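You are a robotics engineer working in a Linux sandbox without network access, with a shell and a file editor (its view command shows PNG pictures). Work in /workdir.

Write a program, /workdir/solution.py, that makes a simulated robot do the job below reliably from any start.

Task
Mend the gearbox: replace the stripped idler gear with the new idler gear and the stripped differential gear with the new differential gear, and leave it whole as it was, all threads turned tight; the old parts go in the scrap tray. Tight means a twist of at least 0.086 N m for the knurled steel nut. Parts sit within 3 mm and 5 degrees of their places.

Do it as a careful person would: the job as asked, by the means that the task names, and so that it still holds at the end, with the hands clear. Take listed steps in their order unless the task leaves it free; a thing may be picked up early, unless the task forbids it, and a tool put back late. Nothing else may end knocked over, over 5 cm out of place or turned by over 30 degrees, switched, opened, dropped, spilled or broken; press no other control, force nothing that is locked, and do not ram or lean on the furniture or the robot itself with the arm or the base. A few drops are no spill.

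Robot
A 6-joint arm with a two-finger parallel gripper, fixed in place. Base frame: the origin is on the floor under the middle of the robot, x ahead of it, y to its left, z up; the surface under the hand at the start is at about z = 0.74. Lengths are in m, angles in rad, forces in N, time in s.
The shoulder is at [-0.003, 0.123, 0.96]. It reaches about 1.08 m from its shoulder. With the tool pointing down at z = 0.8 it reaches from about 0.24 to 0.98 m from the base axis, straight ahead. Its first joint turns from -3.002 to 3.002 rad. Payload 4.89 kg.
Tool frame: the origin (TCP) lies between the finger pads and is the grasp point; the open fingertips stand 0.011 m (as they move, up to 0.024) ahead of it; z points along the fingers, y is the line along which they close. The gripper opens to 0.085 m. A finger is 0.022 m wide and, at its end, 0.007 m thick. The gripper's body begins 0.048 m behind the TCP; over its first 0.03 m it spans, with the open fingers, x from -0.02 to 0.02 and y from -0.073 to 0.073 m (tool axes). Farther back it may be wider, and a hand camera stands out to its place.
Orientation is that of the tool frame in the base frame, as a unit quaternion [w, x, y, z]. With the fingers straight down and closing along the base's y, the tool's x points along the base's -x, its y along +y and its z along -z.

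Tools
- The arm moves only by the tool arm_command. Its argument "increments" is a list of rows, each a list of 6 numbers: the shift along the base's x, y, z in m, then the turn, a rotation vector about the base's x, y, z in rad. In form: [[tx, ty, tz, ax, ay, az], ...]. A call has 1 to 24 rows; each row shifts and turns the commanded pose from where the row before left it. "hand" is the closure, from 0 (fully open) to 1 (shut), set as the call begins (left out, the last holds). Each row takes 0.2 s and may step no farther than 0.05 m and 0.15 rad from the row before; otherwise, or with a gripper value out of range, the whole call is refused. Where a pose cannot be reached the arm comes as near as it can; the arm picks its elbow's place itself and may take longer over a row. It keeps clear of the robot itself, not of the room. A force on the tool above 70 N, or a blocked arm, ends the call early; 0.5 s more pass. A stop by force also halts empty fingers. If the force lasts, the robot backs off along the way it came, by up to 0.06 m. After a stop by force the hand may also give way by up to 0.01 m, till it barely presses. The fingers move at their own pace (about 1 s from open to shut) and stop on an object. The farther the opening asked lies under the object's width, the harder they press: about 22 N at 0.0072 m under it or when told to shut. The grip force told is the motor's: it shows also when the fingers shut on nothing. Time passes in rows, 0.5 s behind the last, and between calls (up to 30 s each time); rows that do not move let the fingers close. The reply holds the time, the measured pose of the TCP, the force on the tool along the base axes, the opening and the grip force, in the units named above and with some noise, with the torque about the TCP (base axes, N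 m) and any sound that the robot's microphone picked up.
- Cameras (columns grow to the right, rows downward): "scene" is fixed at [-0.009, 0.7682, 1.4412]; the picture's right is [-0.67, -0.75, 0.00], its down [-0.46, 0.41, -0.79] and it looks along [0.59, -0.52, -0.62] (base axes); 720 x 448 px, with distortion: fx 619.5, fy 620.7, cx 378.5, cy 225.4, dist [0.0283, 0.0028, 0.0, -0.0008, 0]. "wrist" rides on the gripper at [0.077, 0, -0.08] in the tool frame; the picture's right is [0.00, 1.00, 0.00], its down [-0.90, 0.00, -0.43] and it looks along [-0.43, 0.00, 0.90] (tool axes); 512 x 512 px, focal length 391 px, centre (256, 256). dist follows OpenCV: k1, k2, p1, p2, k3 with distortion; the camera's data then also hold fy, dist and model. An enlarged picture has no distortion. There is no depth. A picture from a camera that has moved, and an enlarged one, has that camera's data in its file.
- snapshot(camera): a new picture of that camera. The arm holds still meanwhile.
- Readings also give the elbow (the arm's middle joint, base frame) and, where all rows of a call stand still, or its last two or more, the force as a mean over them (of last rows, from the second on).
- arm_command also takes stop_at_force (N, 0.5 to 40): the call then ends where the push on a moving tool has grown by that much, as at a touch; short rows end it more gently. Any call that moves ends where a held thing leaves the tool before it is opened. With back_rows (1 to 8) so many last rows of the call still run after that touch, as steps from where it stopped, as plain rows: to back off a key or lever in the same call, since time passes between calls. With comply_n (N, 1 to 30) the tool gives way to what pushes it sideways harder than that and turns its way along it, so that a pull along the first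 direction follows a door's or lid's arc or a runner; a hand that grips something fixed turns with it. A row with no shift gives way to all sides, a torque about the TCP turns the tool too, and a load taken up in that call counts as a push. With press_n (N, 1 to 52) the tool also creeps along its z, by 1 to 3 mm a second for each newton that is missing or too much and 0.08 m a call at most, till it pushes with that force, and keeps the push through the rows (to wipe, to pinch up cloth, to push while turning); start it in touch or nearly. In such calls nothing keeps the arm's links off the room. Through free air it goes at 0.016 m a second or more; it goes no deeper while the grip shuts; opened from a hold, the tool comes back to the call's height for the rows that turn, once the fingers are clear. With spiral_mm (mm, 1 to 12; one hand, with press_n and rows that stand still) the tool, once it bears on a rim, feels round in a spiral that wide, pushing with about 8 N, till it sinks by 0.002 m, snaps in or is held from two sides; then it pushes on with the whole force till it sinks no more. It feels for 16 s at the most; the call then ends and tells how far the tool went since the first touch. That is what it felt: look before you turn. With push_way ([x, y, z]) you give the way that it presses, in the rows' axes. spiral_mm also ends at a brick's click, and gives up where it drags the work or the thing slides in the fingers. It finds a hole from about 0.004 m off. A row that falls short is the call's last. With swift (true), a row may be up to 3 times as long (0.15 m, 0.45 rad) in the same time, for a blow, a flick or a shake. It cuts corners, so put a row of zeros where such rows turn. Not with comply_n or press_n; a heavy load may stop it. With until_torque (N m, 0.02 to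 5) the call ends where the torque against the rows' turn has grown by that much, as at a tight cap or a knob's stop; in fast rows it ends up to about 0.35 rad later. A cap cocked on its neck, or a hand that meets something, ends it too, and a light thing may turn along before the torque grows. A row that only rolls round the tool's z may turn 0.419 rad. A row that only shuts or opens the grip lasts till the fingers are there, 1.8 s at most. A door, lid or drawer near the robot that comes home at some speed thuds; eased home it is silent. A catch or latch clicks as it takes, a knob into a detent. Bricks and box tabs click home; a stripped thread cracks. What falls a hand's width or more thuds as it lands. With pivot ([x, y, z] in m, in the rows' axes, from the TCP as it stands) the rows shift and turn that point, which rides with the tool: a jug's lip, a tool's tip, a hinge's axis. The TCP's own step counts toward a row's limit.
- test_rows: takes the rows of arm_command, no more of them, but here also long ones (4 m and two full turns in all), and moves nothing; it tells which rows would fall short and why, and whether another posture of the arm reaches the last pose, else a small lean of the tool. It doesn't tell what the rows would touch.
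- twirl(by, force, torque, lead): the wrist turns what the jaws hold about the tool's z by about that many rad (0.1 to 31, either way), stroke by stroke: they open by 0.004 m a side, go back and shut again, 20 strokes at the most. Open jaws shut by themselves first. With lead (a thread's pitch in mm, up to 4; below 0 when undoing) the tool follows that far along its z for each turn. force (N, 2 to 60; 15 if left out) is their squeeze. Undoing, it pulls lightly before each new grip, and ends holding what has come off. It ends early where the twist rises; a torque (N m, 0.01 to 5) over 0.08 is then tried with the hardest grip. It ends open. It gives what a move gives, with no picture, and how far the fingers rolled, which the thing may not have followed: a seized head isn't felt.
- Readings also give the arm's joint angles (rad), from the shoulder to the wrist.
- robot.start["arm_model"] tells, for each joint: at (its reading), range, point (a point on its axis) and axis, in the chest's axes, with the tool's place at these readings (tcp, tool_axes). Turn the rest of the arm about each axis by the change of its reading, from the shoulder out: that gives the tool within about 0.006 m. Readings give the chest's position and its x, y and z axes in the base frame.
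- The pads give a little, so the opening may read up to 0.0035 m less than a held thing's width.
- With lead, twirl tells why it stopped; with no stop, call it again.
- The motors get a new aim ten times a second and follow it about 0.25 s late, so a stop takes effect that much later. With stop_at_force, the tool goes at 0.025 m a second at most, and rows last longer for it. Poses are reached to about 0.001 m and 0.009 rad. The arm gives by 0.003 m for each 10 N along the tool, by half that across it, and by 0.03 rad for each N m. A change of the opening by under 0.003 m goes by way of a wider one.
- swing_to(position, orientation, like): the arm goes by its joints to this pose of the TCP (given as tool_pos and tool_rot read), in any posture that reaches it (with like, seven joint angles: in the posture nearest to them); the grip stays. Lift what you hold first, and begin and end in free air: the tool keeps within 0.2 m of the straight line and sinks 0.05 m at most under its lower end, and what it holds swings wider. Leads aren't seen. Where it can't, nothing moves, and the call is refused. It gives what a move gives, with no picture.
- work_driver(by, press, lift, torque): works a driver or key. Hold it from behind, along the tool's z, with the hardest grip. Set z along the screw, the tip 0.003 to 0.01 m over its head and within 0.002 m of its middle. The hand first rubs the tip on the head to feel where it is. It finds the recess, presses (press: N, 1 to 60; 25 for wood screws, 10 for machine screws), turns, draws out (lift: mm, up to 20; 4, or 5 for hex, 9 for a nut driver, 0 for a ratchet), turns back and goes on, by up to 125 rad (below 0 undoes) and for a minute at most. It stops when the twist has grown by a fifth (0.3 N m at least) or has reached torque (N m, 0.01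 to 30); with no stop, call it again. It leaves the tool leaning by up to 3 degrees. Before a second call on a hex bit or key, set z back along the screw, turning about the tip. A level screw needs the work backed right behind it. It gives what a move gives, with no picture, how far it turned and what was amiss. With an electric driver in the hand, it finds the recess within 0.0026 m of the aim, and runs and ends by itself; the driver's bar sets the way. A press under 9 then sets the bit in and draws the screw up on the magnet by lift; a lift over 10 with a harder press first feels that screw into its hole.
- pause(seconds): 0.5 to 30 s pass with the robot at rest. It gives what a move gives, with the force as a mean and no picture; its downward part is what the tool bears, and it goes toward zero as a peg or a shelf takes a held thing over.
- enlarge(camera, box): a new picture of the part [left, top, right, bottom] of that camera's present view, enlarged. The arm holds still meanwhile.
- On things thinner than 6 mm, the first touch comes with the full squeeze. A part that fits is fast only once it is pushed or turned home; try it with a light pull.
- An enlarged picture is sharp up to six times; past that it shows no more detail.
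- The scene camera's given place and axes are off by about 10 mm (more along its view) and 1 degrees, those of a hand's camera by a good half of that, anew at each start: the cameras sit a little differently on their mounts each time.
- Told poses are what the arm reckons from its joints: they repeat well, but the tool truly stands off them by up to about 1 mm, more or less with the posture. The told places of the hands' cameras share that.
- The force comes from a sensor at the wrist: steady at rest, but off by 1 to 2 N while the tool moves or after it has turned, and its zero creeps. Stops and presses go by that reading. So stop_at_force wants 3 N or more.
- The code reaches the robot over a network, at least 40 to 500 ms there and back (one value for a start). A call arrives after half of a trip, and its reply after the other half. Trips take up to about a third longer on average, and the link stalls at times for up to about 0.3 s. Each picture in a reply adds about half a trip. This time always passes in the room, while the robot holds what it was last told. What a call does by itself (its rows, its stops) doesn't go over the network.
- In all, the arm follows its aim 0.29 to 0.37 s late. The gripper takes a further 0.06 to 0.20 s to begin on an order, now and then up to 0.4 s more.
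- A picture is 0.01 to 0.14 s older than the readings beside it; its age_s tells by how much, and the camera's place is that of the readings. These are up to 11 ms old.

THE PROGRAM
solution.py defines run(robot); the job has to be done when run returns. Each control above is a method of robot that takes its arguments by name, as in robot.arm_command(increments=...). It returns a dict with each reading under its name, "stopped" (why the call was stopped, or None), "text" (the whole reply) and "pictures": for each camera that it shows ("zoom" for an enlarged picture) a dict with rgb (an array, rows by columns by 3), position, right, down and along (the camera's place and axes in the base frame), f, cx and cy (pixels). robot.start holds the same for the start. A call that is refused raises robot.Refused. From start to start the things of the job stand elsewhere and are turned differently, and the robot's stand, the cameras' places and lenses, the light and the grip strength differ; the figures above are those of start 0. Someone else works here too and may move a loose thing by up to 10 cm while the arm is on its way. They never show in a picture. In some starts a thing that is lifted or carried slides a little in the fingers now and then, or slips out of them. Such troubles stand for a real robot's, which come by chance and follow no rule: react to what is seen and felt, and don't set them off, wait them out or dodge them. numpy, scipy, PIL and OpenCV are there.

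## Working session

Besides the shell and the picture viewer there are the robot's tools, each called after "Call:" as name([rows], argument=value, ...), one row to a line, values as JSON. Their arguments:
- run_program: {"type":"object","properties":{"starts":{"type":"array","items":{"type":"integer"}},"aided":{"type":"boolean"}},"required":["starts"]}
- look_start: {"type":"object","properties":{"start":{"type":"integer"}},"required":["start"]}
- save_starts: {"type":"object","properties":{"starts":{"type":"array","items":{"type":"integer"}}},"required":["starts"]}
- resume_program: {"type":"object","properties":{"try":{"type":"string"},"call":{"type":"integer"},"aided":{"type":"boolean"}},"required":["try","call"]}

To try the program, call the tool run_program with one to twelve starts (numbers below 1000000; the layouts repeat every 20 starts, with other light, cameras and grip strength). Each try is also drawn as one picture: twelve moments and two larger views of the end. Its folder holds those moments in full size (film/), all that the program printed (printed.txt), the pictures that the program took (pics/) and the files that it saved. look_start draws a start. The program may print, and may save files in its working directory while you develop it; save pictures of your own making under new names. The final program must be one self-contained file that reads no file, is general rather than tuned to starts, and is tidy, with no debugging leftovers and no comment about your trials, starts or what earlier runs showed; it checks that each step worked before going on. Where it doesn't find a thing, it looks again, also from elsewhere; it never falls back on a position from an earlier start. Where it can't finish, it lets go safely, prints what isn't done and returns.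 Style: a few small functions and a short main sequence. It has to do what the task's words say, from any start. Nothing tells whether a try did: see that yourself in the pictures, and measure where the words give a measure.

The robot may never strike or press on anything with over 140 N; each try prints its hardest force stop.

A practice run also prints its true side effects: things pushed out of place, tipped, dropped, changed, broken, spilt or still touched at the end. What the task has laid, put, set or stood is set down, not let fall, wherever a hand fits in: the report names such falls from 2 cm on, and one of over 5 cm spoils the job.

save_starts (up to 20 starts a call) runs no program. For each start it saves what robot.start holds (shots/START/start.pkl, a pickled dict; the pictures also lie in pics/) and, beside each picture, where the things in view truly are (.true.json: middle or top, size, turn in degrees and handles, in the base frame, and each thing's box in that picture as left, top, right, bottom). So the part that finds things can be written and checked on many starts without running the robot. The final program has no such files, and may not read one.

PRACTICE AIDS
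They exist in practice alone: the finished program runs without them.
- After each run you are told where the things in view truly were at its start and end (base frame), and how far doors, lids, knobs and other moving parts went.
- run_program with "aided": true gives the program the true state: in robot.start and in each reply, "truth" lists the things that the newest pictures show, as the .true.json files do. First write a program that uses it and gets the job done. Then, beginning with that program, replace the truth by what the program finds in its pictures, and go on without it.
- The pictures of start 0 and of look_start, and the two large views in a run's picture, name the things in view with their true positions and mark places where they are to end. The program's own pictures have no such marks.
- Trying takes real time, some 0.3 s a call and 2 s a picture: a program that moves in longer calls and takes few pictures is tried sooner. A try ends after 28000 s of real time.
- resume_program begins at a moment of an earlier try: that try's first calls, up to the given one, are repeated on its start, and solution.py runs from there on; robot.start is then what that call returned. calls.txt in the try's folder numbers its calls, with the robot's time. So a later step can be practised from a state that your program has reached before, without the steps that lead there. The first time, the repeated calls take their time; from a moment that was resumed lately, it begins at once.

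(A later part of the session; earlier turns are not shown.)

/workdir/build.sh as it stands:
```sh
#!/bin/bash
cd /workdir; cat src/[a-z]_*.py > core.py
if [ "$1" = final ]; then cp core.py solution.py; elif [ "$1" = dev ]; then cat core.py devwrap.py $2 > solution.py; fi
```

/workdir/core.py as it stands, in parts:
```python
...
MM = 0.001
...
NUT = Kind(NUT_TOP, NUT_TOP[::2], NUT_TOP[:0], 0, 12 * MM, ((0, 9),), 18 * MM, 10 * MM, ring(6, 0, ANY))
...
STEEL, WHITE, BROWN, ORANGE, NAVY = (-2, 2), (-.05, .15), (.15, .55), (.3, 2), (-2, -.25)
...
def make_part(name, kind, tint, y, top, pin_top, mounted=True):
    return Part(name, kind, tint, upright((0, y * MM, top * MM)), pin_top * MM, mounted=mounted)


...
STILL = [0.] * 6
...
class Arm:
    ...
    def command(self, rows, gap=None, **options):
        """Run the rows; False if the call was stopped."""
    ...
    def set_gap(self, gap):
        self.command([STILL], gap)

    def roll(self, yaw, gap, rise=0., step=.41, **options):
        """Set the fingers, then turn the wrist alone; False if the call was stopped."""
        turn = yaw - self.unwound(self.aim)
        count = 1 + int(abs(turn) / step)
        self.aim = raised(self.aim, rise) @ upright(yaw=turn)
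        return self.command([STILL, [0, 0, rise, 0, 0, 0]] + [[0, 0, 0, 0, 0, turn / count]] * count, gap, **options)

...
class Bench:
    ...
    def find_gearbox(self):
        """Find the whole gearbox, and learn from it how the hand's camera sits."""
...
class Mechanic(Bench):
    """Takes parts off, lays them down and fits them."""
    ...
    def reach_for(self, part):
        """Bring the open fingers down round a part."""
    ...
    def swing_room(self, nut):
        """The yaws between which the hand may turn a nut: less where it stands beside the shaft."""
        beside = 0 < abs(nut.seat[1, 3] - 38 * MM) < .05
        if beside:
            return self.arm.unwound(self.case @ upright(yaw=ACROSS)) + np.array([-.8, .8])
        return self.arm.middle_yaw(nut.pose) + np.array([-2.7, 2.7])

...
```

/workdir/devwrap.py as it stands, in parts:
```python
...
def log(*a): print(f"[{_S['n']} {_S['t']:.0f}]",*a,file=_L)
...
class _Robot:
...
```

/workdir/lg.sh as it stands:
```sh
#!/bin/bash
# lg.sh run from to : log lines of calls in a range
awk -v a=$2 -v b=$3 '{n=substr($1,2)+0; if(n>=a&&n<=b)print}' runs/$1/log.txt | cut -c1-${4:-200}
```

```bash
cd /workdir; n=$(grep -n "STEP fit cover's nut" runs/012_start1/log.txt | head -1 | cut -d: -f1); tail -n +$n runs/012_start1/log.txt | head -130 | cut -c1-175
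```

```text
[385 832] STEP fit cover's nut
[385 832] > find_case
[386 836]   . 7 {'hand': 0.0} (542.4 269.6 884.0 y-0.3 l0.3) F [4.8, 0.9, -4.7] Tz 0.09 gap 0.0853 0.0  
[387 836]  CASE 387 0.53 (542.7 269.2 748.7 y-0.0 l0.0)
[387 836] > find cover's nut
[388 838]   . 6 {'hand': 0.0} (499.8 159.7 849.7 y33.9 l0.4) F [2.3, 0.6, -3.2] Tz 0.04 gap 0.0853 0.0  
[389 840]   . 2 {'hand': 0.0} (492.5 140.9 849.6 y39.9 l0.3) F [2.3, 0.3, -3.2] Tz 0.03 gap 0.0853 0.1  
[391 842]   . 3 {'hand': 0.0} (492.6 140.0 849.6 y27.7 l0.2) F [3.0, 0.9, -3.6] Tz 0.03 gap 0.0853 0.0  
[392 844]   . 10 {'hand': 0.0} (492.8 139.9 849.7 y-40.5 l0.2) F [7.0, 0.9, -7.8] Tz 0.1 gap 0.0853 0.0  
[393 844]  FIT fit_part cover's nut [390, 393] 0.51 (493.0 140.1 760.6 y-45.4 l0.7) moved (-0.0 0.2 -0.6 y0.0 l1.1) err [-1.1, 0.1, -0.4] true yaw 147.0 tilt 0 0.6s
[393 844]  OFFSET cover's nut (-49.7 -195.1 -32.1 y-45.3 l0.7)
[393 844] > pick_up cover's nut
[394 848]   . 2 {'hand': 0.65} (492.9 140.0 849.7 y-33.7 l0.2) F [6.4, 1.2, -7.0] Tz 0.1 gap 0.0305 0.0  
[395 852]   . 17 {'hand': 0.65} (492.8 140.1 849.7 y89.8 l0.6) F [-0.1, 0.4, -0.3] Tz -0.02 gap 0.0305 0.1  
[396 855]   . 13 {'stop_at_force': 6} (492.7 140.0 793.8 y89.8 l0.5) F [-0.3, -0.3, 0.0] Tz 0.02 gap 0.0305 0.1  
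[397 857]   . 3 {'stop_at_force': 6} (492.9 140.1 788.1 y89.8 l0.0) F [0.3, 0.0, 0.4] Tz 0.0 gap 0.0305 0.0  
[398 859]   . 7 {'stop_at_force': 4} (493.1 140.2 774.8 y90.3 l0.0) F [-0.3, 0.2, -0.2] Tz -0.01 gap 0.0305 0.1  
[399 861]   . 1 {'hand': 1.0} (493.1 140.2 774.9 y90.3 l0.0) F [-0.2, -0.1, 0.5] Tz -0.01 gap 0.018 26.9  
[400 863]   . 6 {'stop_at_force': 6} (493.2 140.3 782.5 y90.3 l0.0) F [-0.2, 0.1, -0.7] Tz -0.01 gap 0.018 27.0  
[400 863] > insert
[401 864]   . 2 {} (493.1 140.2 810.6 y90.3 l0.0) F [-0.1, 0.1, -1.0] Tz -0.02 gap 0.018 26.7  
[402 866]   . 3 {} (497.5 159.4 850.5 y90.3 l0.0) F [-0.1, -0.4, -0.3] Tz -0.01 gap 0.018 26.5  
[403 868]   . 8 {} (542.4 335.8 850.2 y90.3 l0.0) F [-0.1, 0.1, -0.5] Tz -0.01 gap 0.018 27.1  
[403 868] > see_grip
[404 868]    T knurled steel nut [0.543, 0.335, 0.83] yaw 147.0 tilt 0
[404 868]  FIT held cover's nut [404] 0.55 (541.8 335.5 836.3 y-45.4 l0.2) slid (-0.2 0.5 0.4 y0.0 l0.2) err [-1.2, 0.5, 0.3] true yaw 147.0 tilt 0 0.1s
[404 868]  LOAD cover's nut (-0.3 0.6 -13.9 y-135.7 l0.2)
[405 871]   . 6 {'stop_at_force': 6} (543.1 336.0 825.6 y89.8 l0.1) F [0.4, -0.2, 0.6] Tz 0.02 gap 0.018 26.7  
[406 872]   . 2 {'stop_at_force': 6} (543.7 335.1 820.8 y89.8 l0.1) F [0.2, 0.4, -0.4] Tz -0.01 gap 0.018 27.3  
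[406 872] > see_grip
[407 872]    T knurled steel nut [0.544, 0.335, 0.801] yaw 147.0 tilt 0
[407 872]  FIT held cover's nut [407] 0.53 (543.0 334.7 806.7 y-45.8 l0.4) slid (-0.0 0.1 -0.2 y-0.0 l0.4) err [-1.1, -0.2, -0.3] true yaw 147.0 tilt 0 0.1s
[407 872]  LOAD cover's nut (-0.4 0.7 -14.1 y-135.7 l0.4)
[408 874]   . 2 {} (542.9 335.8 819.9 y90.4 l0.6) F [-0.3, 0.1, -0.9] Tz -0.01 gap 0.018 26.9  
[409 876]   . 8 {'stop_at_force': 4} (542.8 335.8 811.0 y90.4 l0.5) F [-0.6, -0.2, 0.5] Tz 0.02 gap 0.018 26.9 STOP stopped in row 7: the force on the tool changed by as much 
[409 876] > let_go
[410 878]   . 1 {'hand': 0.65} (542.8 335.8 811.0 y90.4 l0.5) F [0.0, 0.2, 0.5] Tz 0.01 gap 0.03 0.0  
[410 878] > find_case
[411 879]   . 2 {} (543.0 335.6 849.1 y90.4 l0.6) F [0.3, 0.9, -0.1] Tz -0.01 gap 0.03 0.0  
[412 882]   . 7 {'hand': 0.0} (543.0 302.9 849.5 y45.1 l0.5) F [2.3, 0.9, -2.5] Tz 0.02 gap 0.0848 0.0  
[413 884]   . 7 {'hand': 0.0} (543.4 269.2 883.6 y-0.3 l0.4) F [5.1, 1.0, -5.2] Tz 0.05 gap 0.0848 0.2  
[414 884]    T knurled steel nut [0.543, 0.335, 0.791] yaw 147.0 tilt 0
[414 884]  CASE 414 0.52 (542.8 269.2 748.7 y0.0 l0.0)
[414 884] > find cover's nut
[415 886]   . 6 {'hand': 0.0} (543.1 336.6 876.3 y-40.4 l0.4) F [6.7, 0.7, -7.5] Tz 0.12 gap 0.0848 0.0  
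[417 890]   . 12 {'hand': 0.0} (542.8 335.6 876.4 y39.7 l0.3) F [2.6, 0.4, -3.2] Tz 0.04 gap 0.0848 0.1  
[418 890]  FIT fit_part cover's nut [416, 418] 0.50 (542.6 335.3 796.9 y-45.3 l0.6) moved (0.3 0.2 0.0 y-0.0 l0.5) err [-0.4, 0.3, -0.1] true yaw 147.0 tilt 0 0.5s
[418 890]  OFFSET cover's nut (-0.2 0.1 4.2 y-45.3 l0.6)
[418 890] > tighten cover's nut
[419 894]   . 7 {'hand': 0.65} (543.8 336.0 848.8 y84.8 l0.1) F [0.7, 0.3, -0.1] Tz 0.01 gap 0.0295 0.0  
[420 895]   . 2 {'hand': 0.65} (543.8 336.1 848.9 y89.7 l0.1) F [0.0, 0.3, 0.4] Tz -0.01 gap 0.0295 0.0  
[421 897]   . 5 {'stop_at_force': 6} (542.2 335.2 829.4 y90.1 l0.1) F [0.4, 0.3, 0.0] Tz 0.0 gap 0.0295 0.1  
[422 898]   . 2 {'stop_at_force': 6} (542.4 335.3 824.5 y90.1 l0.1) F [-0.2, 0.0, 0.6] Tz -0.01 gap 0.0295 0.0  
[423 900]   . 7 {'stop_at_force': 4} (543.5 334.9 811.5 y89.6 l0.4) F [0.2, 0.1, 0.5] Tz 0.01 gap 0.0295 0.1  
[424 902]   . 4 {'hand': 0.7} (543.3 334.9 811.5 y134.1 l0.5) F [-1.6, -0.1, 1.5] Tz -0.01 gap 0.0255 0.0  
[425 905]   . 6 {'hand': 0.84} (543.0 334.9 811.4 y45.5 l0.2) F [-0.4, 0.0, -1.9] Tz 0.07 gap 0.0175 12.7  
[426 907]   . 6 {'hand': 0.7} (543.1 335.0 811.4 y134.2 l0.4) F [-1.5, -0.3, 1.3] Tz -0.02 gap 0.0248 0.0  
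[427 910]   . 6 {'hand': 0.84} (543.0 335.1 811.3 y45.5 l0.3) F [2.4, 0.2, -2.3] Tz 0.05 gap 0.0173 13.0  
[428 912]   . 6 {'hand': 0.7} (543.2 334.9 810.3 y134.0 l0.5) F [-1.6, -0.2, 1.3] Tz -0.03 gap 0.0248 0.1  
[429 915]   . 6 {'hand': 0.84} (543.1 334.9 810.1 y45.9 l0.4) F [1.3, -0.4, -2.6] Tz 0.04 gap 0.0175 12.3  
[430 919]   . 6 {'hand': 0.7} (543.6 335.1 810.2 y133.8 l0.5) F [-1.3, -0.3, 1.5] Tz -0.03 gap 0.0248 0.1  
[431 921]   . 6 {'hand': 0.84} (543.1 334.9 810.1 y45.7 l0.4) F [1.3, 0.6, -2.3] Tz 0.04 gap 0.0175 15.0  
[432 924]   . 6 {'hand': 0.7} (543.2 335.0 810.1 y134.0 l0.5) F [-1.0, -0.1, 1.6] Tz -0.02 gap 0.0248 0.1  
[433 926]   . 6 {'hand': 0.84} (543.2 335.0 810.0 y45.9 l0.4) F [2.2, 0.2, -2.2] Tz 0.04 gap 0.0175 14.9  
[434 929]   . 6 {'hand': 0.7} (543.2 335.0 810.1 y133.8 l0.4) F [-1.2, -0.1, 1.2] Tz -0.02 gap 0.0253 0.1  
[435 932]   . 6 {'hand': 0.84} (543.2 335.1 809.8 y45.8 l0.4) F [1.9, 0.6, -2.2] Tz 0.03 gap 0.0175 14.8  
[436 934]   . 6 {'hand': 0.7} (543.4 335.1 809.8 y134.1 l0.3) F [-1.4, 0.0, 1.1] Tz -0.02 gap 0.0253 0.0  
[437 936]   . 6 {'hand': 0.84} (543.2 335.3 809.7 y45.6 l0.3) F [1.3, 0.2, -1.3] Tz 0.04 gap 0.0175 14.9  
[438 939]   . 6 {'hand': 0.7} (543.4 335.3 809.7 y134.2 l0.5) F [-0.9, 0.2, 0.9] Tz -0.04 gap 0.0253 0.0  
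[439 941]   . 6 {'hand': 0.84} (543.3 335.2 809.6 y45.7 l0.4) F [2.5, 0.2, -2.3] Tz 0.04 gap 0.018 14.8  
[440 944]   . 6 {'hand': 0.7} (543.6 335.2 809.5 y134.1 l0.3) F [-1.7, 0.1, 0.9] Tz -0.03 gap 0.0253 0.2  
[441 946]   . 6 {'hand': 0.84} (543.2 335.1 809.4 y45.8 l0.3) F [1.8, 0.8, -2.4] Tz 0.04 gap 0.018 14.9  
[442 948]   . 6 {'hand': 0.7} (543.3 335.1 809.4 y133.9 l0.5) F [-1.2, -0.3, 1.3] Tz -0.02 gap 0.0253 0.0  
[443 951]   . 6 {'hand': 0.84} (543.2 335.2 809.3 y45.9 l0.3) F [2.1, 0.2, -2.3] Tz 0.06 gap 0.018 14.9  
[444 953]   . 6 {'hand': 0.7} (543.4 335.2 809.2 y133.8 l0.5) F [-1.4, 0.2, 1.2] Tz -0.03 gap 0.0253 0.1  
[445 956]   . 6 {'hand': 0.84} (543.2 335.2 809.2 y45.7 l0.4) F [2.8, 0.4, -2.2] Tz 0.05 gap 0.018 15.0  
[446 958]   . 6 {'hand': 0.7} (543.6 335.1 809.1 y134.1 l0.2) F [-1.2, 0.0, 1.3] Tz -0.02 gap 0.0253 0.0  
[447 961]   . 6 {'hand': 0.84} (543.2 334.9 808.9 y45.6 l0.2) F [1.3, -0.4, -1.7] Tz 0.04 gap 0.018 15.3  
[448 963]   . 6 {'hand': 0.7} (543.3 335.0 808.9 y133.9 l0.3) F [-1.2, -0.3, 1.2] Tz -0.02 gap 0.0253 0.1  
[449 965]   . 6 {'hand': 0.84} (543.3 335.0 808.8 y45.6 l0.1) F [1.8, 0.3, -2.7] Tz 0.02 gap 0.018 14.7  
[450 968]   . 6 {'hand': 0.7} (543.3 335.1 808.8 y133.8 l0.3) F [-1.8, -0.1, 1.3] Tz -0.02 gap 0.0253 0.1  
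[451 970]   . 6 {'hand': 0.84} (543.3 335.1 808.6 y45.6 l0.3) F [1.8, -0.4, -2.3] Tz 0.01 gap 0.018 15.0  
[452 973]   . 6 {'hand': 0.7} (543.3 335.0 808.6 y133.9 l0.2) F [-1.2, 0.2, 1.5] Tz -0.01 gap 0.0253 0.0  
[453 975]   . 6 {'hand': 0.84} (543.2 334.9 808.4 y45.8 l0.1) F [1.9, 0.2, -2.1] Tz 0.02 gap 0.0175 14.5  
[454 978]   . 6 {'hand': 0.7} (543.3 335.0 808.3 y134.2 l0.4) F [-1.2, 0.0, 1.5] Tz -0.03 gap 0.0253 0.0  
[455 980]   . 6 {'hand': 0.84} (543.2 334.9 808.2 y45.5 l0.2) F [1.7, -0.1, -2.7] Tz 0.03 gap 0.0175 15.0  
[456 983]   . 6 {'hand': 0.7} (543.3 335.0 808.1 y134.2 l0.3) F [-1.6, -0.2, 1.0] Tz -0.02 gap 0.0253 0.1  
[457 985]   . 6 {'hand': 0.84} (543.2 335.0 807.8 y45.7 l0.3) F [2.1, -0.1, -2.4] Tz 0.03 gap 0.0175 15.0  
[458 988]   . 6 {'hand': 0.7} (543.3 335.1 807.7 y133.9 l0.4) F [-1.8, -0.5, 1.1] Tz -0.03 gap 0.0248 0.0  
[459 990]   . 6 {'hand': 0.84} (543.2 335.0 807.7 y45.9 l0.4) F [1.1, 0.1, -1.9] Tz 0.03 gap 0.0175 12.9  
[460 992]   . 6 {'hand': 0.7} (543.3 335.0 807.6 y133.9 l0.5) F [-1.3, -0.2, 1.3] Tz -0.03 gap 0.0248 0.1  
[461 995]   . 6 {'hand': 0.84} (543.1 334.9 807.5 y45.5 l0.4) F [2.2, 1.0, -2.6] Tz 0.05 gap 0.0175 12.8  
[462 997]   . 6 {'hand': 0.7} (543.3 335.0 807.4 y133.9 l0.5) F [-1.7, 0.1, 1.2] Tz -0.03 gap 0.0248 0.1  
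[463 1000]   . 6 {'hand': 0.84} (543.1 334.9 807.3 y45.9 l0.4) F [1.0, 0.2, -2.0] Tz 0.02 gap 0.0175 15.0  
[464 1002]   . 6 {'hand': 0.7} (543.5 334.8 807.5 y134.2 l0.3) F [-1.5, 0.1, 1.2] Tz -0.02 gap 0.0248 0.0  
[465 1004]   . 6 {'hand': 0.84} (543.1 334.8 807.4 y45.6 l0.2) F [2.1, 0.8, -2.1] Tz 0.04 gap 0.0175 15.0  
[466 1007]   . 6 {'hand': 0.7} (543.2 334.9 807.4 y134.2 l0.3) F [-1.5, 0.1, 1.1] Tz -0.03 gap 0.0253 0.0  
[467 1009]   . 6 {'hand': 0.84} (543.2 335.0 807.3 y45.6 l0.3) F [2.3, 0.5, -2.6] Tz 0.04 gap 0.0175 15.3  
[468 1012]   . 6 {'hand': 0.7} (543.4 335.0 807.2 y133.9 l0.5) F [-1.6, 0.0, 1.2] Tz -0.03 gap 0.0253 0.1  
[469 1014]   . 6 {'hand': 0.84} (543.2 335.0 807.1 y45.8 l0.4) F [1.8, 0.6, -2.3] Tz 0.02 gap 0.018 14.7  
[470 1016]   . 6 {'hand': 0.7} (543.4 335.1 807.0 y133.8 l0.5) F [-1.8, 0.0, 1.0] Tz -0.03 gap 0.0253 0.1  
[471 1019]   . 6 {'hand': 0.84} (543.3 335.0 806.7 y45.9 l0.5) F [1.6, 0.2, -2.7] Tz 0.02 gap 0.018 14.6  
[472 1021]   . 6 {'hand': 0.7} (543.5 335.0 806.7 y134.1 l0.3) F [-1.3, 0.3, 1.5] Tz -0.03 gap 0.0253 0.1  
[473 1024]   . 6 {'hand': 0.84} (543.6 335.4 806.5 y46.0 l0.2) F [0.1, 0.6, -2.2] Tz 0.11 gap 0.018 14.8  
[474 1026]   . 5 {'hand': 0.7} (543.7 335.4 806.5 y110.1 l0.3) F [-1.2, 0.1, 0.6] Tz -0.01 gap 0.0253 0.1  
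[475 1028]   . 10 {'until_torque': 0.16, 'hand': 1.0} (543.3 335.3 806.5 y102.5 l0.3) F [0.0, 0.3, -0.4] Tz -0.1 gap 0.0175 26.7 STOP stopped in row 5: the torque grew by the 
[476 1030]   . 1 {'hand': 0.7} (543.3 335.3 806.5 y102.7 l0.2) F [0.0, 0.3, -0.2] Tz 0.0 gap 0.0255 0.1  
[477 1031]   . 3 {'hand': 0.7} (543.3 335.3 806.5 y110.3 l0.2) F [-0.3, -0.1, 0.2] Tz -0.01 gap 0.0255 0.0  
[478 1034]   . 10 {'until_torque': 0.16, 'hand': 1.0} (543.3 335.4 806.5 y102.2 l0.2) F [0.1, 0.0, -0.4] Tz -0.12 gap 0.0173 26.9 STOP stopped in row 5: the torque grew by the
[479 1036]   . 1 {'hand': 0.7} (543.3 335.4 806.4 y102.3 l0.2) F [0.4, -0.2, -0.3] Tz 0.01 gap 0.0255 0.0  
[480 1037]   . 3 {'hand': 0.7} (543.3 335.4 806.4 y110.5 l0.2) F [0.2, 0.0, 0.1] Tz 0.01 gap 0.0255 0.0  
[481 1039]   . 10 {'until_torque': 0.16, 'hand': 1.0} (543.3 335.5 806.4 y100.6 l0.2) F [-0.1, 0.2, -0.2] Tz -0.13 gap 0.0173 26.8 STOP stopped in row 6: the torque grew by th
[482 1041]   . 1 {'hand': 0.7} (543.3 335.5 806.4 y101.0 l0.2) F [0.3, 0.3, -0.7] Tz 0.0 gap 0.0255 0.1  
[483 1042]   . 3 {'hand': 0.7} (543.3 335.5 806.4 y110.6 l0.2) F [-0.1, 0.0, -0.6] Tz 0.0 gap 0.0255 0.1  
[484 1045]   . 10 {'until_torque': 0.16, 'hand': 1.0} (543.2 335.6 806.6 y99.7 l0.2) F [0.0, 0.7, -0.5] Tz -0.1 gap 0.0173 26.9 STOP stopped in row 5: the torque grew by the a
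[485 1046]   . 1 {'hand': 0.7} (543.1 335.6 806.5 y99.8 l0.2) F [-0.2, 0.2, -0.1] Tz 0.0 gap 0.0255 0.1  
[486 1048]   . 3 {'hand': 0.7} (543.2 335.6 806.6 y110.2 l0.2) F [-0.5, 0.2, 0.0] Tz 0.01 gap 0.0255 0.0  
[487 1050]   . 10 {'until_torque': 0.16, 'hand': 1.0} (543.2 335.7 806.5 y98.4 l0.2) F [0.8, 0.0, -0.6] Tz -0.1 gap 0.0175 26.6 STOP stopped in row 5: the torque grew by the a
[488 1052]   . 1 {'hand': 0.7} (543.1 335.7 806.5 y99.0 l0.2) F [0.7, 0.2, -0.7] Tz 0.01 gap 0.0255 0.1  
[489 1053]   . 3 {'hand': 0.7} (543.1 335.7 806.5 y110.4 l0.3) F [0.3, 0.0, -0.2] Tz -0.01 gap 0.0255 0.0  
[490 1056]   . 10 {'until_torque': 0.16, 'hand': 1.0} (543.2 335.9 806.5 y98.5 l0.2) F [0.5, 0.3, -0.5] Tz -0.09 gap 0.0175 26.9 STOP stopped in row 5: the torque grew by the 
[491 1058]   . 1 {'hand': 0.7} (543.2 335.9 806.5 y98.6 l0.2) F [0.3, 0.3, -0.7] Tz 0.01 gap 0.0255 0.0  
[492 1059]   . 3 {'hand': 0.7} (543.2 335.9 806.6 y110.5 l0.3) F [0.3, -0.4, 0.2] Tz -0.01 gap 0.0255 0.2  
[493 1062]   . 10 {'until_torque': 0.16, 'hand': 1.0} (543.1 335.9 806.6 y99.0 l0.3) F [1.2, 0.4, -0.3] Tz -0.09 gap 0.0175 27.1 STOP stopped in row 5: the torque grew by the 
[494 1063]   . 1 {'hand': 0.7} (543.1 336.0 806.6 y99.1 l0.3) F [0.2, 0.7, -0.5] Tz 0.0 gap 0.0255 0.0  
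[495 1065]   . 3 {'hand': 0.7} (543.1 336.0 806.6 y110.4 l0.3) F [-1.0, 0.5, -0.5] Tz 0.0 gap 0.0255 0.0  
[496 1067]   . 9 {'until_torque': 0.16, 'hand': 1.0} (543.1 336.1 806.7 y98.7 l0.3) F [0.1, -0.3, 0.7] Tz -0.1 gap 0.0175 26.7 STOP stopped in row 5: the torque grew by the am
[497 1069]   . 1 {'hand': 0.7} (543.1 336.1 806.6 y99.4 l0.3) F [0.2, -0.3, -0.3] Tz -0.01 gap 0.0255 0.1  
[498 1071]   . 3 {'hand': 0.7} (543.1 336.1 806.7 y110.4 l0.3) F [0.1, -0.5, 0.5] Tz -0.01 gap 0.0255 0.0  
[499 1073]   . 10 {'until_torque': 0.16, 'hand': 1.0} (543.1 336.3 806.6 y98.8 l0.3) F [0.5, 0.0, -0.2] Tz -0.1 gap 0.0175 27.0 STOP stopped in row 5: the torque grew by the a
```

```bash
cd /workdir && grep -E '^\[(475|481) ' runs/012_start1/log.txt | cut -c100-; for s in 1 2 4 6 8; do echo == $s; n=$(grep -n "> tighten" runs/012_start$s/log.txt | head -1 | cut -d: -f1); head -n $n runs/012_start$s/log.txt > /tmp/h.txt; grep -E 'TROUBLE|spiral|sound' /tmp/h.txt | cut -c1-330; grep -m1 -B4 until_torque runs/012_start$s/log.txt | cut -c1-150; done
```

```text
-0.4] Tz -0.1 gap 0.0175 26.7 STOP stopped in row 5: the torque grew by the amount asked; the commanded pose is now the measu stopped in row 5: the torque grew by the amount asked; the commanded pose is now the measured one
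 -0.2] Tz -0.13 gap 0.0173 26.8 STOP stopped in row 6: the torque grew by the amount asked; the commanded pose is now the measu stopped in row 6: the torque grew by the amount asked; the commanded pose is now the measured one
== 1
[314 704]   . 5 {'press_n': 6, 'spiral_mm': 3} (543.3 284.5 789.5 y92.1 l0.2) F [0.3, 0.0, -0.4] Tz -0.02 gap 0.0272 26.7 STOP stopped in row 5: it sank and bears again, or is held from two sides; the commanded pose i the tool went since the first touch: [0.0001, -0.0014, 0.0] | stopped in row 5: it sank and bears again, or is h
[471 1019]   . 6 {'hand': 0.84} (543.3 335.0 806.7 y45.9 l0.5) F [1.6, 0.2, -2.7] Tz 0.02 gap 0.018 14.6  
[472 1021]   . 6 {'hand': 0.7} (543.5 335.0 806.7 y134.1 l0.3) F [-1.3, 0.3, 1.5] Tz -0.03 gap 0.0253 0.1  
[473 1024]   . 6 {'hand': 0.84} (543.6 335.4 806.5 y46.0 l0.2) F [0.1, 0.6, -2.2] Tz 0.11 gap 0.018 14.8  
[474 1026]   . 5 {'hand': 0.7} (543.7 335.4 806.5 y110.1 l0.3) F [-1.2, 0.1, 0.6] Tz -0.01 gap 0.0253 0.1  
[475 1028]   . 10 {'until_torque': 0.16, 'hand': 1.0} (543.3 335.3 806.5 y102.5 l0.3) F [0.0, 0.3, -0.4] Tz -0.1 gap 0.0175 26.7 STOP stopped in row 5
== 2
[469 1020]   . 6 {'hand': 0.84} (542.7 433.5 806.4 y45.4 l0.0) F [-0.2, 1.0, -0.5] Tz 0.03 gap 0.0177 15.0  
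[470 1022]   . 6 {'hand': 0.7} (542.7 433.4 806.2 y134.6 l0.3) F [0.2, 0.0, 0.1] Tz -0.01 gap 0.0248 0.0  
[471 1024]   . 6 {'hand': 0.84} (542.6 433.7 805.7 y45.3 l0.1) F [-1.1, 0.3, -0.4] Tz 0.05 gap 0.0177 14.8  
[472 1027]   . 5 {'hand': 0.7} (542.6 433.5 805.7 y110.0 l0.3) F [-0.1, 0.5, 0.1] Tz 0.0 gap 0.0248 0.1  
[473 1031]   . 10 {'until_torque': 0.16, 'hand': 1.0} (542.6 433.5 805.7 y71.9 l0.3) F [-0.3, 1.1, -0.3] Tz -0.1 gap 0.0177 39.1 STOP stopped in row 1
== 4
[344 743]   . 5 {'press_n': 6, 'spiral_mm': 3} (174.7 663.7 803.0 y132.5 l1.0) F [0.7, 0.6, 0.2] Tz 0.01 gap 0.0136 37.9 STOP stopped in row 5: it sank and bears again, or is held from two sides; the commanded pose i the tool went since the first touch: [-0.0005, -0.0013, 0.0003] | stopped in row 5: it sank and bears again, or i
[376 816]   . 5 {'press_n': 6, 'spiral_mm': 3} (148.7 690.8 788.3 y136.8 l0.9) F [3.3, -0.9, 3.0] Tz -1.1 gap 0.0404 37.9  the tool went since the first touch: [-0.0003, -0.0008, -0.0008]
[468 1005]   . 6 {'hand': 0.84} (112.6 727.5 807.0 y91.5 l0.3) F [-1.0, 1.9, -2.2] Tz -0.02 gap 0.018 20.3  
[469 1007]   . 6 {'hand': 0.7} (112.4 727.4 806.7 y179.4 l0.0) F [-0.8, -0.6, -0.3] Tz -0.01 gap 0.0252 0.0  
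[470 1010]   . 6 {'hand': 0.84} (112.5 727.4 806.7 y91.5 l0.3) F [-0.9, 1.4, -1.5] Tz -0.01 gap 0.018 21.0  
[471 1012]   . 5 {'hand': 0.7} (112.5 727.3 806.6 y155.4 l0.2) F [-0.5, -0.6, 0.3] Tz 0.0 gap 0.0252 0.1  
[472 1015]   . 9 {'until_torque': 0.16, 'hand': 1.0} (112.5 727.4 806.6 y115.4 l0.1) F [0.2, 1.8, -0.9] Tz 0.0 gap 0.018 38.0  
== 6
[478 924]   . 6 {'hand': 0.84} (593.2 235.2 806.8 y45.5 l0.4) F [-1.9, 0.5, 1.3] Tz 0.02 gap 0.0172 10.4  
[479 926]   . 6 {'hand': 0.7} (593.3 235.3 806.9 y135.2 l0.5) F [0.1, -2.6, -1.6] Tz 0.0 gap 0.0252 0.1  
[480 928]   . 6 {'hand': 0.84} (593.2 235.3 806.8 y45.5 l0.5) F [-1.5, 0.7, 1.2] Tz 0.02 gap 0.0179 11.8  
[481 930]   . 5 {'hand': 0.7} (593.2 235.2 806.9 y110.2 l0.4) F [-0.3, -1.5, -0.8] Tz -0.01 gap 0.0252 0.0  
[482 932]   . 9 {'until_torque': 0.16, 'hand': 1.0} (593.3 235.2 806.9 y102.0 l0.4) F [0.3, 0.3, 0.3] Tz -0.08 gap 0.0175 27.6 STOP stopped in row 5: 
== 8
[470 1003]   . 6 {'hand': 0.84} (385.5 -644.1 806.4 y-44.5 l0.5) F [-0.5, -0.1, -1.7] Tz 0.01 gap 0.0173 19.3  
[471 1005]   . 6 {'hand': 0.7} (385.4 -644.1 806.2 y45.4 l0.4) F [-0.3, -0.6, 1.7] Tz 0.02 gap 0.0255 0.0  
[472 1007]   . 6 {'hand': 0.84} (385.6 -644.7 806.4 y-44.6 l0.7) F [1.5, 2.1, -1.6] Tz 0.02 gap 0.0179 20.7  
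[473 1010]   . 5 {'hand': 0.7} (385.5 -644.8 806.3 y20.4 l0.6) F [0.1, 0.3, 0.0] Tz 0.0 gap 0.0248 0.1  
[474 1013]   . 10 {'until_torque': 0.16, 'hand': 1.0} (385.4 -644.5 806.4 y4.0 l0.5) F [0.3, -0.4, -0.6] Tz -0.2 gap 0.0173 41.8 STOP stopped in row 7
```

```bash
cd /workdir && for s in 1 2 4 6 8; do echo == $s; grep -E 'FIT held' runs/012_start$s/log.txt | sed -E 's/\] +FIT held/]/; s/\([^)]*\) slid/slid/; s/true yaw.*tilt/tilt/' | cut -c1-130 | awk '{print}' | grep -v -E 'slid \(-?0\.[0-9] -?0\.[0-9] -?0\.[0-9] y-?[0-2]\.[0-9] l[01]' ; grep -E 'OFFSET' runs/012_start$s/log.txt | tail -n +10 | grep -E '\(-?[0-3]\.[0-9] -?[0-3]\.' | head -4 | cut -c1-100; done
```

```text
== 1
[60 156] spur gear's nut [60] 0.62 slid (-0.9 1.3 1.8 y-0.0 l1.8) err [-0.9, -0.6, 1.0] tilt 0 0.1s
[308 688] new idler gear [308] 0.53 slid (-0.2 1.1 0.4 y0.3 l0.1) err [-0.6, 0.3, 0.5] tilt 0 0.3s
[340 748] new differential gear [340] 0.39 slid (0.1 -1.0 0.6 y0.0 l0.2) err [-1.4, 0.8, 0.1] tilt 0 0.4s
[324 720]  OFFSET new idler gear (-0.0 0.1 0.4 y0.3 l0.4)
[354 773]  OFFSET new differential gear (0.1 0.2 0.4 y7.5 l0.1)
[385 832]  OFFSET cover (0.1 0.5 0.3 y-0.0 l0.8)
[418 890]  OFFSET cover's nut (-0.2 0.1 4.2 y-45.3 l0.6)
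== 2
[122 311] cover's nut [122] 0.53 slid (-0.3 1.1 -1.1 y0.0 l0.7) err [-0.9, 0.4, -1.9] tilt 0 0.1s
[340 757] new differential gear [340] 0.41 slid (-0.6 0.6 -0.5 y7.3 l0.4) err [-1.0, -0.3, -0.0] tilt 0 0.4s
[324 725]  OFFSET new idler gear (0.1 -0.0 0.7 y12.8 l0.1)
[354 782]  OFFSET new differential gear (0.3 0.5 -0.1 y7.1 l0.2)
[385 841]  OFFSET cover (-0.6 -0.2 0.2 y-0.3 l0.5)
[418 898]  OFFSET cover's nut (0.1 0.3 4.1 y-45.0 l2.3)
== 4
[60 151] spur gear's nut [60] 0.62 slid (4.0 1.7 -4.8 y0.0 l4.2) err [-3.7, 2.6, -5.7] tilt 0 0.1s
[322 701]  OFFSET new idler gear (-0.2 0.1 -0.2 y-38.3 l0.4)
[354 758]  OFFSET new differential gear (-0.4 -0.3 0.1 y-49.8 l0.1)
[386 830]  OFFSET cover (-0.2 0.2 0.1 y0.5 l0.2)
[419 885]  OFFSET cover's nut (0.1 -0.1 3.9 y-45.5 l0.2)
== 6
[331 654]  OFFSET new idler gear (0.3 0.4 0.2 y64.2 l0.2)
[361 703]  OFFSET new differential gear (0.0 0.3 0.2 y-7.1 l0.1)
[392 753]  OFFSET cover (0.3 -0.1 -0.2 y0.1 l1.0)
[425 802]  OFFSET cover's nut (-0.2 -0.1 4.5 y-45.8 l0.3)
== 8
[222 528] cover [222] 0.54 slid (0.0 -1.1 -0.1 y-0.0 l0.1) err [1.0, 0.6, 0.5] tilt 0 0.4s
[323 708]  OFFSET new idler gear (0.1 -0.3 0.7 y-179.8 l0.4)
[353 761]  OFFSET new differential gear (-0.2 -0.3 0.1 y101.0 l0.2)
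[384 818]  OFFSET cover (0.8 -0.3 0.1 y0.0 l0.7)
[417 874]  OFFSET cover's nut (0.1 -0.1 4.8 y-45.2 l0.6)
```

```bash
cd /workdir && grep -il -E 'crack|sound' runs/012*/log.txt; ./lg.sh 012_start4 368 378 190; cat > x1.py <<'E'

def run(robot):
    robot=_Robot(robot)
    nut = make_part("nut", NUT, STEEL, 38, 68, 67); m=Mechanic(robot,[nut]); m.find_gearbox(); m.reach_for(nut); a=m.arm
    mid=m.swing_room(nut).mean()
    for sq in (2,2,3,3,4,4,5,5,6,6,7,7,9,9,9):
        a.roll(mid+.4,NUT.width+7*MM); a.roll(mid-.4,NUT.width-sq*MM); L=[a.twist]; g=a.reading['grip_force']
        a.command([STILL]*3); L.append(a.twist); txt=a.reading['text']
        a.set_gap(NUT.width+7*MM); I=[a.twist]; a.command([STILL]*3); I.append(a.twist)
        r=robot.snapshot(camera='wrist'); y=[t['yaw'] for t in r['truth'] if 'nut' in t['name'] and t['centre'][2]>.8]
        log('EXP',sq,g,L,I,y)
    log(txt)
E
./build.sh dev x1.py
```

```text
[368 784]   . 4 {} (16.7 772.0 851.2 y134.5 l0.4) F [0.1, -0.2, -0.7] Tz -0.02 gap 0.04 37.6  
[369 787]   . 7 {} (148.5 691.3 851.5 y134.4 l0.4) F [-0.1, -0.2, -0.7] Tz -0.01 gap 0.04 38.0  
[369 787] > see_grip
[370 787]    T gearbox cover [0.158, 0.681, 0.834] yaw -45.0 tilt 0
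[370 787]  FIT held cover [370] 0.58 (158.0 681.1 842.4 y44.7 l0.7) slid (0.0 0.3 -0.8 y-0.0 l0.4) err [-0.1, 0.2, -0.6] true yaw -45.0 tilt 0 0.4s
[370 787]  LOAD cover (-14.0 0.4 -9.0 y-89.7 l0.4)
[371 789]   . 2 {'stop_at_force': 6} (148.5 691.7 850.3 y134.5 l0.4) F [0.4, -0.2, 0.1] Tz 0.0 gap 0.04 37.8  
[372 790]   . 2 {'stop_at_force': 6} (148.6 691.7 845.7 y134.5 l0.3) F [-0.6, 0.1, -1.6] Tz 0.0 gap 0.04 37.8  
[372 790] > see_grip
[373 790]    T gearbox cover [0.158, 0.681, 0.829] yaw -45.0 tilt 1
[373 790]  FIT held cover [373] 0.58 (158.4 681.0 836.9 y44.6 l0.1) slid (-0.5 0.1 0.1 y-0.1 l0.4) err [0.4, -0.0, -1.1] true yaw -45.0 tilt 1 0.4s
[373 790]  LOAD cover (-14.5 0.5 -8.9 y-89.8 l0.4)
[374 792]   . 2 {} (149.0 691.7 844.5 y134.5 l0.2) F [-0.4, -0.4, -2.0] Tz 0.0 gap 0.04 37.5  
[375 796]   . 16 {'stop_at_force': 4} (148.9 691.7 816.2 y134.5 l0.3) F [0.4, 0.8, 0.0] Tz 0.0 gap 0.04 37.6 STOP stopped in row 16: the force on the tool changed by as much as was asked; th
[376 816]   . 5 {'press_n': 6, 'spiral_mm': 3} (148.7 690.8 788.3 y136.8 l0.9) F [3.3, -0.9, 3.0] Tz -1.1 gap 0.0404 37.9  the tool went since the first touch: [-0.0003, -0.0008, -0.0008]
[377 817]   . 3 {'stop_at_force': 4} (148.7 690.8 788.3 y136.8 l0.9) F [0.5, 0.6, 1.4] Tz -0.04 gap 0.0404 38.1 STOP stopped in row 3: the force on the tool changed by as much as was asked; 
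[377 817] > let_go
[378 818]   . 1 {'hand': 0.39} (148.8 690.8 788.3 y136.8 l0.9) F [-0.5, 0.4, 0.4] Tz -0.01 gap 0.052 0.0  
[378 818] > find_case
```

Call:
run_program(starts=[0,8], aided=true)

```text
start 0: the program ran to its end; ended at 190 s after 111 calls; force stops 0; side effects: none; picture: runs/013_start0/film.png
truly, at the start (base frame, m): idler gear middle [0.468, 0.348, 0.756], turned -77.0 degrees; differential gear middle [0.347, 0.22, 0.754], turned -14.0 degrees; gearbox cover middle [0.544, 0.319, 0.772], turned -90.0 degrees; spur gear middle [0.544, 0.357, 0.8], turned -90.0 degrees; knurled steel nut middle [0.544, 0.385, 0.787], turned -90.0 degrees; knurled steel nut middle [0.544, 0.253, 0.787], turned -90.0 degrees; knurled steel nut middle [0.544, 0.357, 0.811], turned -90.0 degrees; stripped differential gear middle [0.544, 0.295, 0.777], turned -90.0 degrees; scrap top [0.604, 0.531, 0.753], turned -90.0 degrees; gearbox case middle [0.544, 0.321, 0.782], turned -90.0 degrees; gearbox board middle [0.569, 0.316, 0.747], turned -90.0 degrees; scrap tray middle [0.604, 0.531, 0.76], turned -90.0 degrees
truly, at the end (base frame, m): idler gear middle [0.468, 0.348, 0.756], turned -77.0 degrees; differential gear middle [0.347, 0.22, 0.754], turned -14.0 degrees; gearbox cover middle [0.544, 0.319, 0.772], turned -90.0 degrees; spur gear middle [0.544, 0.357, 0.8], turned -90.0 degrees; knurled steel nut middle [0.544, 0.385, 0.787], turned -90.0 degrees; knurled steel nut middle [0.544, 0.253, 0.787], turned -90.0 degrees; knurled steel nut middle [0.544, 0.357, 0.811], turned -90.0 degrees; stripped differential gear middle [0.544, 0.295, 0.777], turned -90.0 degrees; scrap top [0.604, 0.531, 0.753], turned -90.0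 degrees; gearbox case middle [0.544, 0.321, 0.782], turned -90.0 degrees; gearbox board middle [0.569, 0.316, 0.747], turned -90.0 degrees; scrap tray middle [0.604, 0.531, 0.76], turned -90.0 degrees; gearbox leaflet middle [0.844, 0.314, 0.873], turned -81.0 degrees

start 8: the program ran to its end; ended at 173 s after 111 calls; force stops 0; side effects: none; picture: runs/013_start8/film.png
truly, at the start (base frame, m): idler gear middle [0.333, -0.545, 0.752], turned -169.0 degrees; differential gear middle [0.026, -0.649, 0.763], turned 75.0 degrees; gearbox cover middle [0.319, -0.644, 0.772], turned 180.0 degrees; spur gear middle [0.357, -0.644, 0.8], turned -180.0 degrees; knurled steel nut middle [0.385, -0.644, 0.787], turned 180.0 degrees; knurled steel nut middle [0.253, -0.644, 0.787], turned 180.0 degrees; knurled steel nut middle [0.357, -0.644, 0.811], turned 180.0 degrees; stripped differential gear middle [0.295, -0.644, 0.777], turned -180.0 degrees; scrap top [0.531, -0.704, 0.753], turned -180.0 degrees
truly, at the end (base frame, m): idler gear middle [0.332, -0.542, 0.752], turned -170.0 degrees; differential gear middle [0.026, -0.649, 0.763], turned 75.0 degrees; gearbox cover middle [0.319, -0.644, 0.772], turned 180.0 degrees; spur gear middle [0.357, -0.644, 0.8], turned 180.0 degrees; knurled steel nut middle [0.385, -0.644, 0.787], turned 180.0 degrees; knurled steel nut middle [0.253, -0.644, 0.787], turned 180.0 degrees; knurled steel nut middle [0.357, -0.644, 0.811], turned 180.0 degrees; stripped differential gear middle [0.295, -0.644, 0.777], turned 180.0 degrees; scrap top [0.531, -0.704, 0.753], turned 180.0 degrees; gearbox case middle [0.321, -0.644, 0.782], turned 180.0 degrees; gearbox board middle [0.316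, -0.669, 0.747], turned 180.0 degrees; scrap tray middle [0.531, -0.704, 0.76], turned 180.0 degrees; gearbox leaflet middle [0.344, -0.935, 0.873], turned 172.0 degrees
```

```bash
cd /workdir; grep -E 'EXP|TROUBLE|CRASH' runs/013_start0/log.txt runs/013_start8/log.txt | cut -c6-140; tail -14 runs/013_start0/log.txt | cut -c1-160; ./lg.sh 013_start0 20 32 150
```

```text
013_start0/log.txt:[27 53] EXP 2 4.3 [0.02, 0.03] [0.03, 0.03] [-90.0]
013_start0/log.txt:[33 62] EXP 2 4.5 [0.05, 0.04] [0.04, 0.03] [-90.0]
013_start0/log.txt:[39 72] EXP 3 7.1 [0.07, 0.03] [0.04, 0.03] [-90.0]
013_start0/log.txt:[45 82] EXP 3 7.4 [0.09, 0.04] [0.04, 0.03] [-90.0]
013_start0/log.txt:[51 91] EXP 4 10.9 [0.09, 0.03] [0.02, 0.03] [-90.0]
013_start0/log.txt:[57 101] EXP 4 12.5 [0.07, 0.03] [0.02, 0.02] [-90.0]
013_start0/log.txt:[63 110] EXP 5 13.3 [0.11, 0.05] [0.02, 0.02] [-90.0]
013_start0/log.txt:[69 121] EXP 5 11.9 [0.04, 0.03] [0.02, 0.01] [-90.0]
013_start0/log.txt:[75 130] EXP 6 13.5 [0.09, 0.03] [0.03, 0.03] [-90.0]
013_start0/log.txt:[81 140] EXP 6 13.5 [0.07, 0.04] [0.03, 0.03] [-90.0]
013_start0/log.txt:[87 150] EXP 7 19.6 [0.14, 0.04] [0.02, 0.02] [-90.0]
013_start0/log.txt:[93 160] EXP 7 19.5 [0.12, 0.04] [0.03, 0.03] [-90.0]
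013_start0/log.txt:[99 170] EXP 9 19.6 [0.12, 0.04] [0.02, 0.02] [-90.0]
013_start0/log.txt:[105 180] EXP 9 19.1 [0.13, 0.03] [0.02, 0.03] [-90.0]
013_start0/log.txt:[111 190] EXP 9 19.2 [0.12, 0.06] [0.04, 0.05] [-90.0]
013_start8/log.txt:[27 50] EXP 2 11.2 [-0.02, -0.1] [-0.04, -0.04] [180.0]
013_start8/log.txt:[33 59] EXP 2 11.6 [-0.03, -0.08] [-0.04, -0.04] [180.0]
013_start8/log.txt:[39 68] EXP 3 15.2 [-0.02, -0.06] [-0.03, -0.03] [180.0]
013_start8/log.txt:[45 77] EXP 3 15.6 [-0.01, -0.06] [-0.04, -0.03] [180.0]
013_start8/log.txt:[51 85] EXP 4 19.7 [-0.02, -0.07] [-0.04, -0.05] [180.0]
013_start8/log.txt:[57 94] EXP 4 19.8 [-0.01, -0.05] [-0.03, -0.03] [180.0]
013_start8/log.txt:[63 102] EXP 5 24.5 [0.0, -0.03] [-0.04, -0.03] [180.0]
013_start8/log.txt:[69 111] EXP 5 23.8 [0.0, -0.04] [-0.04, -0.04] [180.0]
013_start8/log.txt:[75 120] EXP 6 28.5 [0.02, -0.04] [-0.04, -0.04] [180.0]
013_start8/log.txt:[81 128] EXP 6 28.2 [0.0, -0.04] [-0.03, -0.04] [180.0]
013_start8/log.txt:[87 137] EXP 7 41.9 [0.05, -0.04] [-0.04, -0.03] [180.0]
013_start8/log.txt:[93 146] EXP 7 41.7 [0.05, -0.06] [-0.03, -0.04] [180.0]
013_start8/log.txt:[99 155] EXP 9 31.4 [0.02, -0.05] [-0.04, -0.03] [180.0]
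013_start8/log.txt:[105 163] EXP 9 30.3 [0.01, -0.03] [-0.03, -0.03] [180.0]
013_start8/log.txt:[111 172] EXP 9 30.3 [0.0, -0.05] [-0.04, -0.04] [180.0]
[111 190] EXP 9 19.2 [0.12, 0.06] [0.04, 0.05] [-90.0]
[111 190] clock: 186.5
tool_pos: [0.5446, 0.3565, 0.8315]
tool_rot: [0.0, -0.004, 1.0, -0.001]
contact_force: [2.5, 5.0, -2.8]
mean force: [1.58, 5.03, -2.49]
ft_torque: [-0.33, 0.34, 0.06]
finger_gap: 0.0181
grip_force: 19.5
joint angles: [0.41, 0.48, 0.0, 1.827, 2.307, 1.573, 0.401]
elbow: [0.237, 0.0849, 1.3371]
joints allow a turn about the tool's z of: [2.618, -3.316]
chest position: [0.0001, 0.0001, 0.9599]
chest axes: [[1.0, 0.0, 0.0], [0.0, 1.0, -0.0001], [0.0, 0.0001, 1.0]]
[20 41]   . 3 {'stop_at_force': 6} (544.5 356.3 845.1 y89.8 l0.2) F [-0.1, -0.4, -0.1] Tz 0.0 gap 0.03 0.1  
[21 44]   . 7 {'stop_at_force': 4} (544.5 356.5 831.8 y89.8 l0.3) F [-0.1, 0.1, -0.4] Tz 0.0 gap 0.03 0.0  
[22 46]   . 4 {'hand': 0.7} (544.5 356.5 831.8 y46.7 l0.2) F [0.9, 0.7, -1.5] Tz 0.02 gap 0.0256 0.1  
[23 48]   . 4 {'hand': 0.81} (544.5 356.5 831.9 y0.9 l0.2) F [2.9, 2.7, -2.4] Tz 0.02 gap 0.0181 4.3  
[24 50]   . 3 {} (544.5 356.5 831.9 y0.8 l0.2) F [2.6, 2.8, -2.3] Tz 0.03 gap 0.0181 4.5  
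[25 51]   . 1 {'hand': 0.7} (544.5 356.6 831.9 y0.8 l0.2) F [2.6, 2.3, -2.9] Tz 0.03 gap 0.0256 0.1  
[26 53]   . 3 {} (544.5 356.5 831.9 y0.8 l0.2) F [2.7, 2.2, -2.6] Tz 0.03 gap 0.0256 0.1  
[27 53] EXP 2 4.3 [0.02, 0.03] [0.03, 0.03] [-90.0]
[28 55]   . 4 {'hand': 0.7} (544.5 356.6 831.9 y46.5 l0.2) F [1.4, 1.0, -1.4] Tz 0.03 gap 0.0256 0.1  
[29 58]   . 4 {'hand': 0.81} (544.5 356.6 832.0 y0.8 l0.2) F [2.5, 2.8, -2.9] Tz 0.05 gap 0.0181 4.5  
[30 59]   . 3 {} (544.5 356.5 832.0 y0.8 l0.3) F [2.5, 2.6, -2.2] Tz 0.04 gap 0.0181 4.2  
[31 61]   . 1 {'hand': 0.7} (544.5 356.6 832.0 y0.8 l0.3) F [2.7, 2.1, -3.0] Tz 0.04 gap 0.0256 0.0  
[32 62]   . 3 {} (544.5 356.6 832.0 y0.8 l0.3) F [2.6, 2.1, -2.8] Tz 0.03 gap 0.0256 0.0  
```

```bash
cd /workdir && for r in 003 004 005 006 007 008 009; do echo "== $r $(wc -l < runs/${r}_start0/printed.txt) $(grep -c -E 'twirl' runs/${r}_start0/calls.txt)"; done; grep -n -E 'twirl|torque' runs/00[3-9]_start0/solution.py | cut -c1-220 | head -30
```

```text
== 003 109 1
== 004 62 3
== 005 125 7
== 006 212 0
== 007 118 0
== 008 231 0
== 009 50 3
runs/003_start0/solution.py:8:SKIP=('tool_pos','tool_rot','contact_force','ft_torque','finger_gap','grip_force','joint','elbow','chest','clock')
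runs/003_start0/solution.py:17:        print(f"{tag} t={r['clock']} p={r['tool_pos']} yaw={np.arctan2(x[1],x[0]):.3f} z={z[:2].round(3)} F={r['contact_force']} T={r['ft_torque']} gap={r['finger_gap']} g={r['grip_force']}
runs/003_start0/solution.py:31:    def twirl(s,**k):
runs/003_start0/solution.py:32:        r=s.log(f'twirl {k}',s.r.twirl(**k)); s.sync(); return r
runs/003_start0/solution.py:56:    r=a.twirl(by=-31,lead=-.7)
runs/004_start0/solution.py:8:SKIP=('tool_pos','tool_rot','contact_force','ft_torque','finger_gap','grip_force','joint','elbow','chest','clock')
runs/004_start0/solution.py:17:        print(f"{tag} t={r['clock']} p={r['tool_pos']} yaw={np.arctan2(x[1],x[0]):.3f} z={z[:2].round(3)} F={r['contact_force']} T={r['ft_torque']} gap={r['finger_gap']} g={r['grip_force']}
runs/004_start0/solution.py:31:    def twirl(s,**k):
runs/004_start0/solution.py:32:        r=s.log(f'twirl {k}',s.r.twirl(**k)); s.sync(); return r
runs/004_start0/solution.py:42:        r=a.twirl(by=-31,lead=-.7)
runs/005_start0/solution.py:8:SKIP=('tool_pos','tool_rot','contact_force','ft_torque','finger_gap','grip_force','joint','elbow','chest','clock')
runs/005_start0/solution.py:22:        print(f"{tag} t={r['clock']} p={r['tool_pos']} yaw={np.arctan2(x[1],x[0]):.3f} z={z[:2].round(3)} F={r['contact_force']} T={r['ft_torque']} gap={r['finger_gap']} g={r['grip_force']}
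runs/005_start0/solution.py:41:    def twirl(s,**k):
runs/005_start0/solution.py:42:        r=s.log(f'twirl {k}',s.r.twirl(**k)); s.sync(); return r
runs/005_start0/solution.py:57:        r=a.twirl(by=-31,lead=-.7)
runs/006_start0/solution.py:8:SKIP=('tool_pos','tool_rot','contact_force','ft_torque','finger_gap','grip_force','joint','elbow','chest','clock')
runs/006_start0/solution.py:22:        print(f"{tag} t={r['clock']} p={r['tool_pos']} yaw={np.arctan2(x[1],x[0]):.3f} z={z[:2].round(3)} F={r['contact_force']} T={r['ft_torque']} gap={r['finger_gap']} g={r['grip_force']}
runs/006_start0/solution.py:45:    def twirl(s,**k):
runs/006_start0/solution.py:46:        r=s.log(f'twirl {k}',s.r.twirl(**k)); s.sync(); return r
runs/007_start0/solution.py:8:SKIP=('tool_pos','tool_rot','contact_force','ft_torque','finger_gap','grip_force','joint','elbow','chest','clock')
runs/007_start0/solution.py:22:        print(f"{tag} t={r['clock']} p={r['tool_pos']} yaw={np.arctan2(x[1],x[0]):.3f} z={z[:2].round(3)} F={r['contact_force']} T={r['ft_torque']} gap={r['finger_gap']} g={r['grip_force']}
runs/007_start0/solution.py:45:    def twirl(s,**k):
runs/007_start0/solution.py:46:        r=s.log(f'twirl {k}',s.r.twirl(**k)); s.sync(); return r
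runs/007_start0/solution.py:89:    a.roll(H+.4,step=.03,until_torque=.15); a.snap('wrist',IN)
runs/007_start0/solution.py:99:    a.roll(H+.4,step=.03,until_torque=.15); a.snap('wrist',IN)
runs/008_start0/solution.py:8:SKIP=('tool_pos','tool_rot','contact_force','ft_torque','finger_gap','grip_force','joint','elbow','chest','clock')
runs/008_start0/solution.py:22:        print(f"{tag} t={r['clock']} p={r['tool_pos']} yaw={np.arctan2(x[1],x[0]):.3f} z={z[:2].round(3)} F={r['contact_force']} T={r['ft_torque']} gap={r['finger_gap']} g={r['grip_force']}
runs/008_start0/solution.py:45:    def twirl(s,**k):
runs/008_start0/solution.py:46:        r=s.log(f'twirl {k}',s.r.twirl(**k)); s.sync(); return r
runs/008_start0/solution.py:84:        r=a.roll(lo,hand=grip,wait=2,until_torque=.08,tail=0)
```

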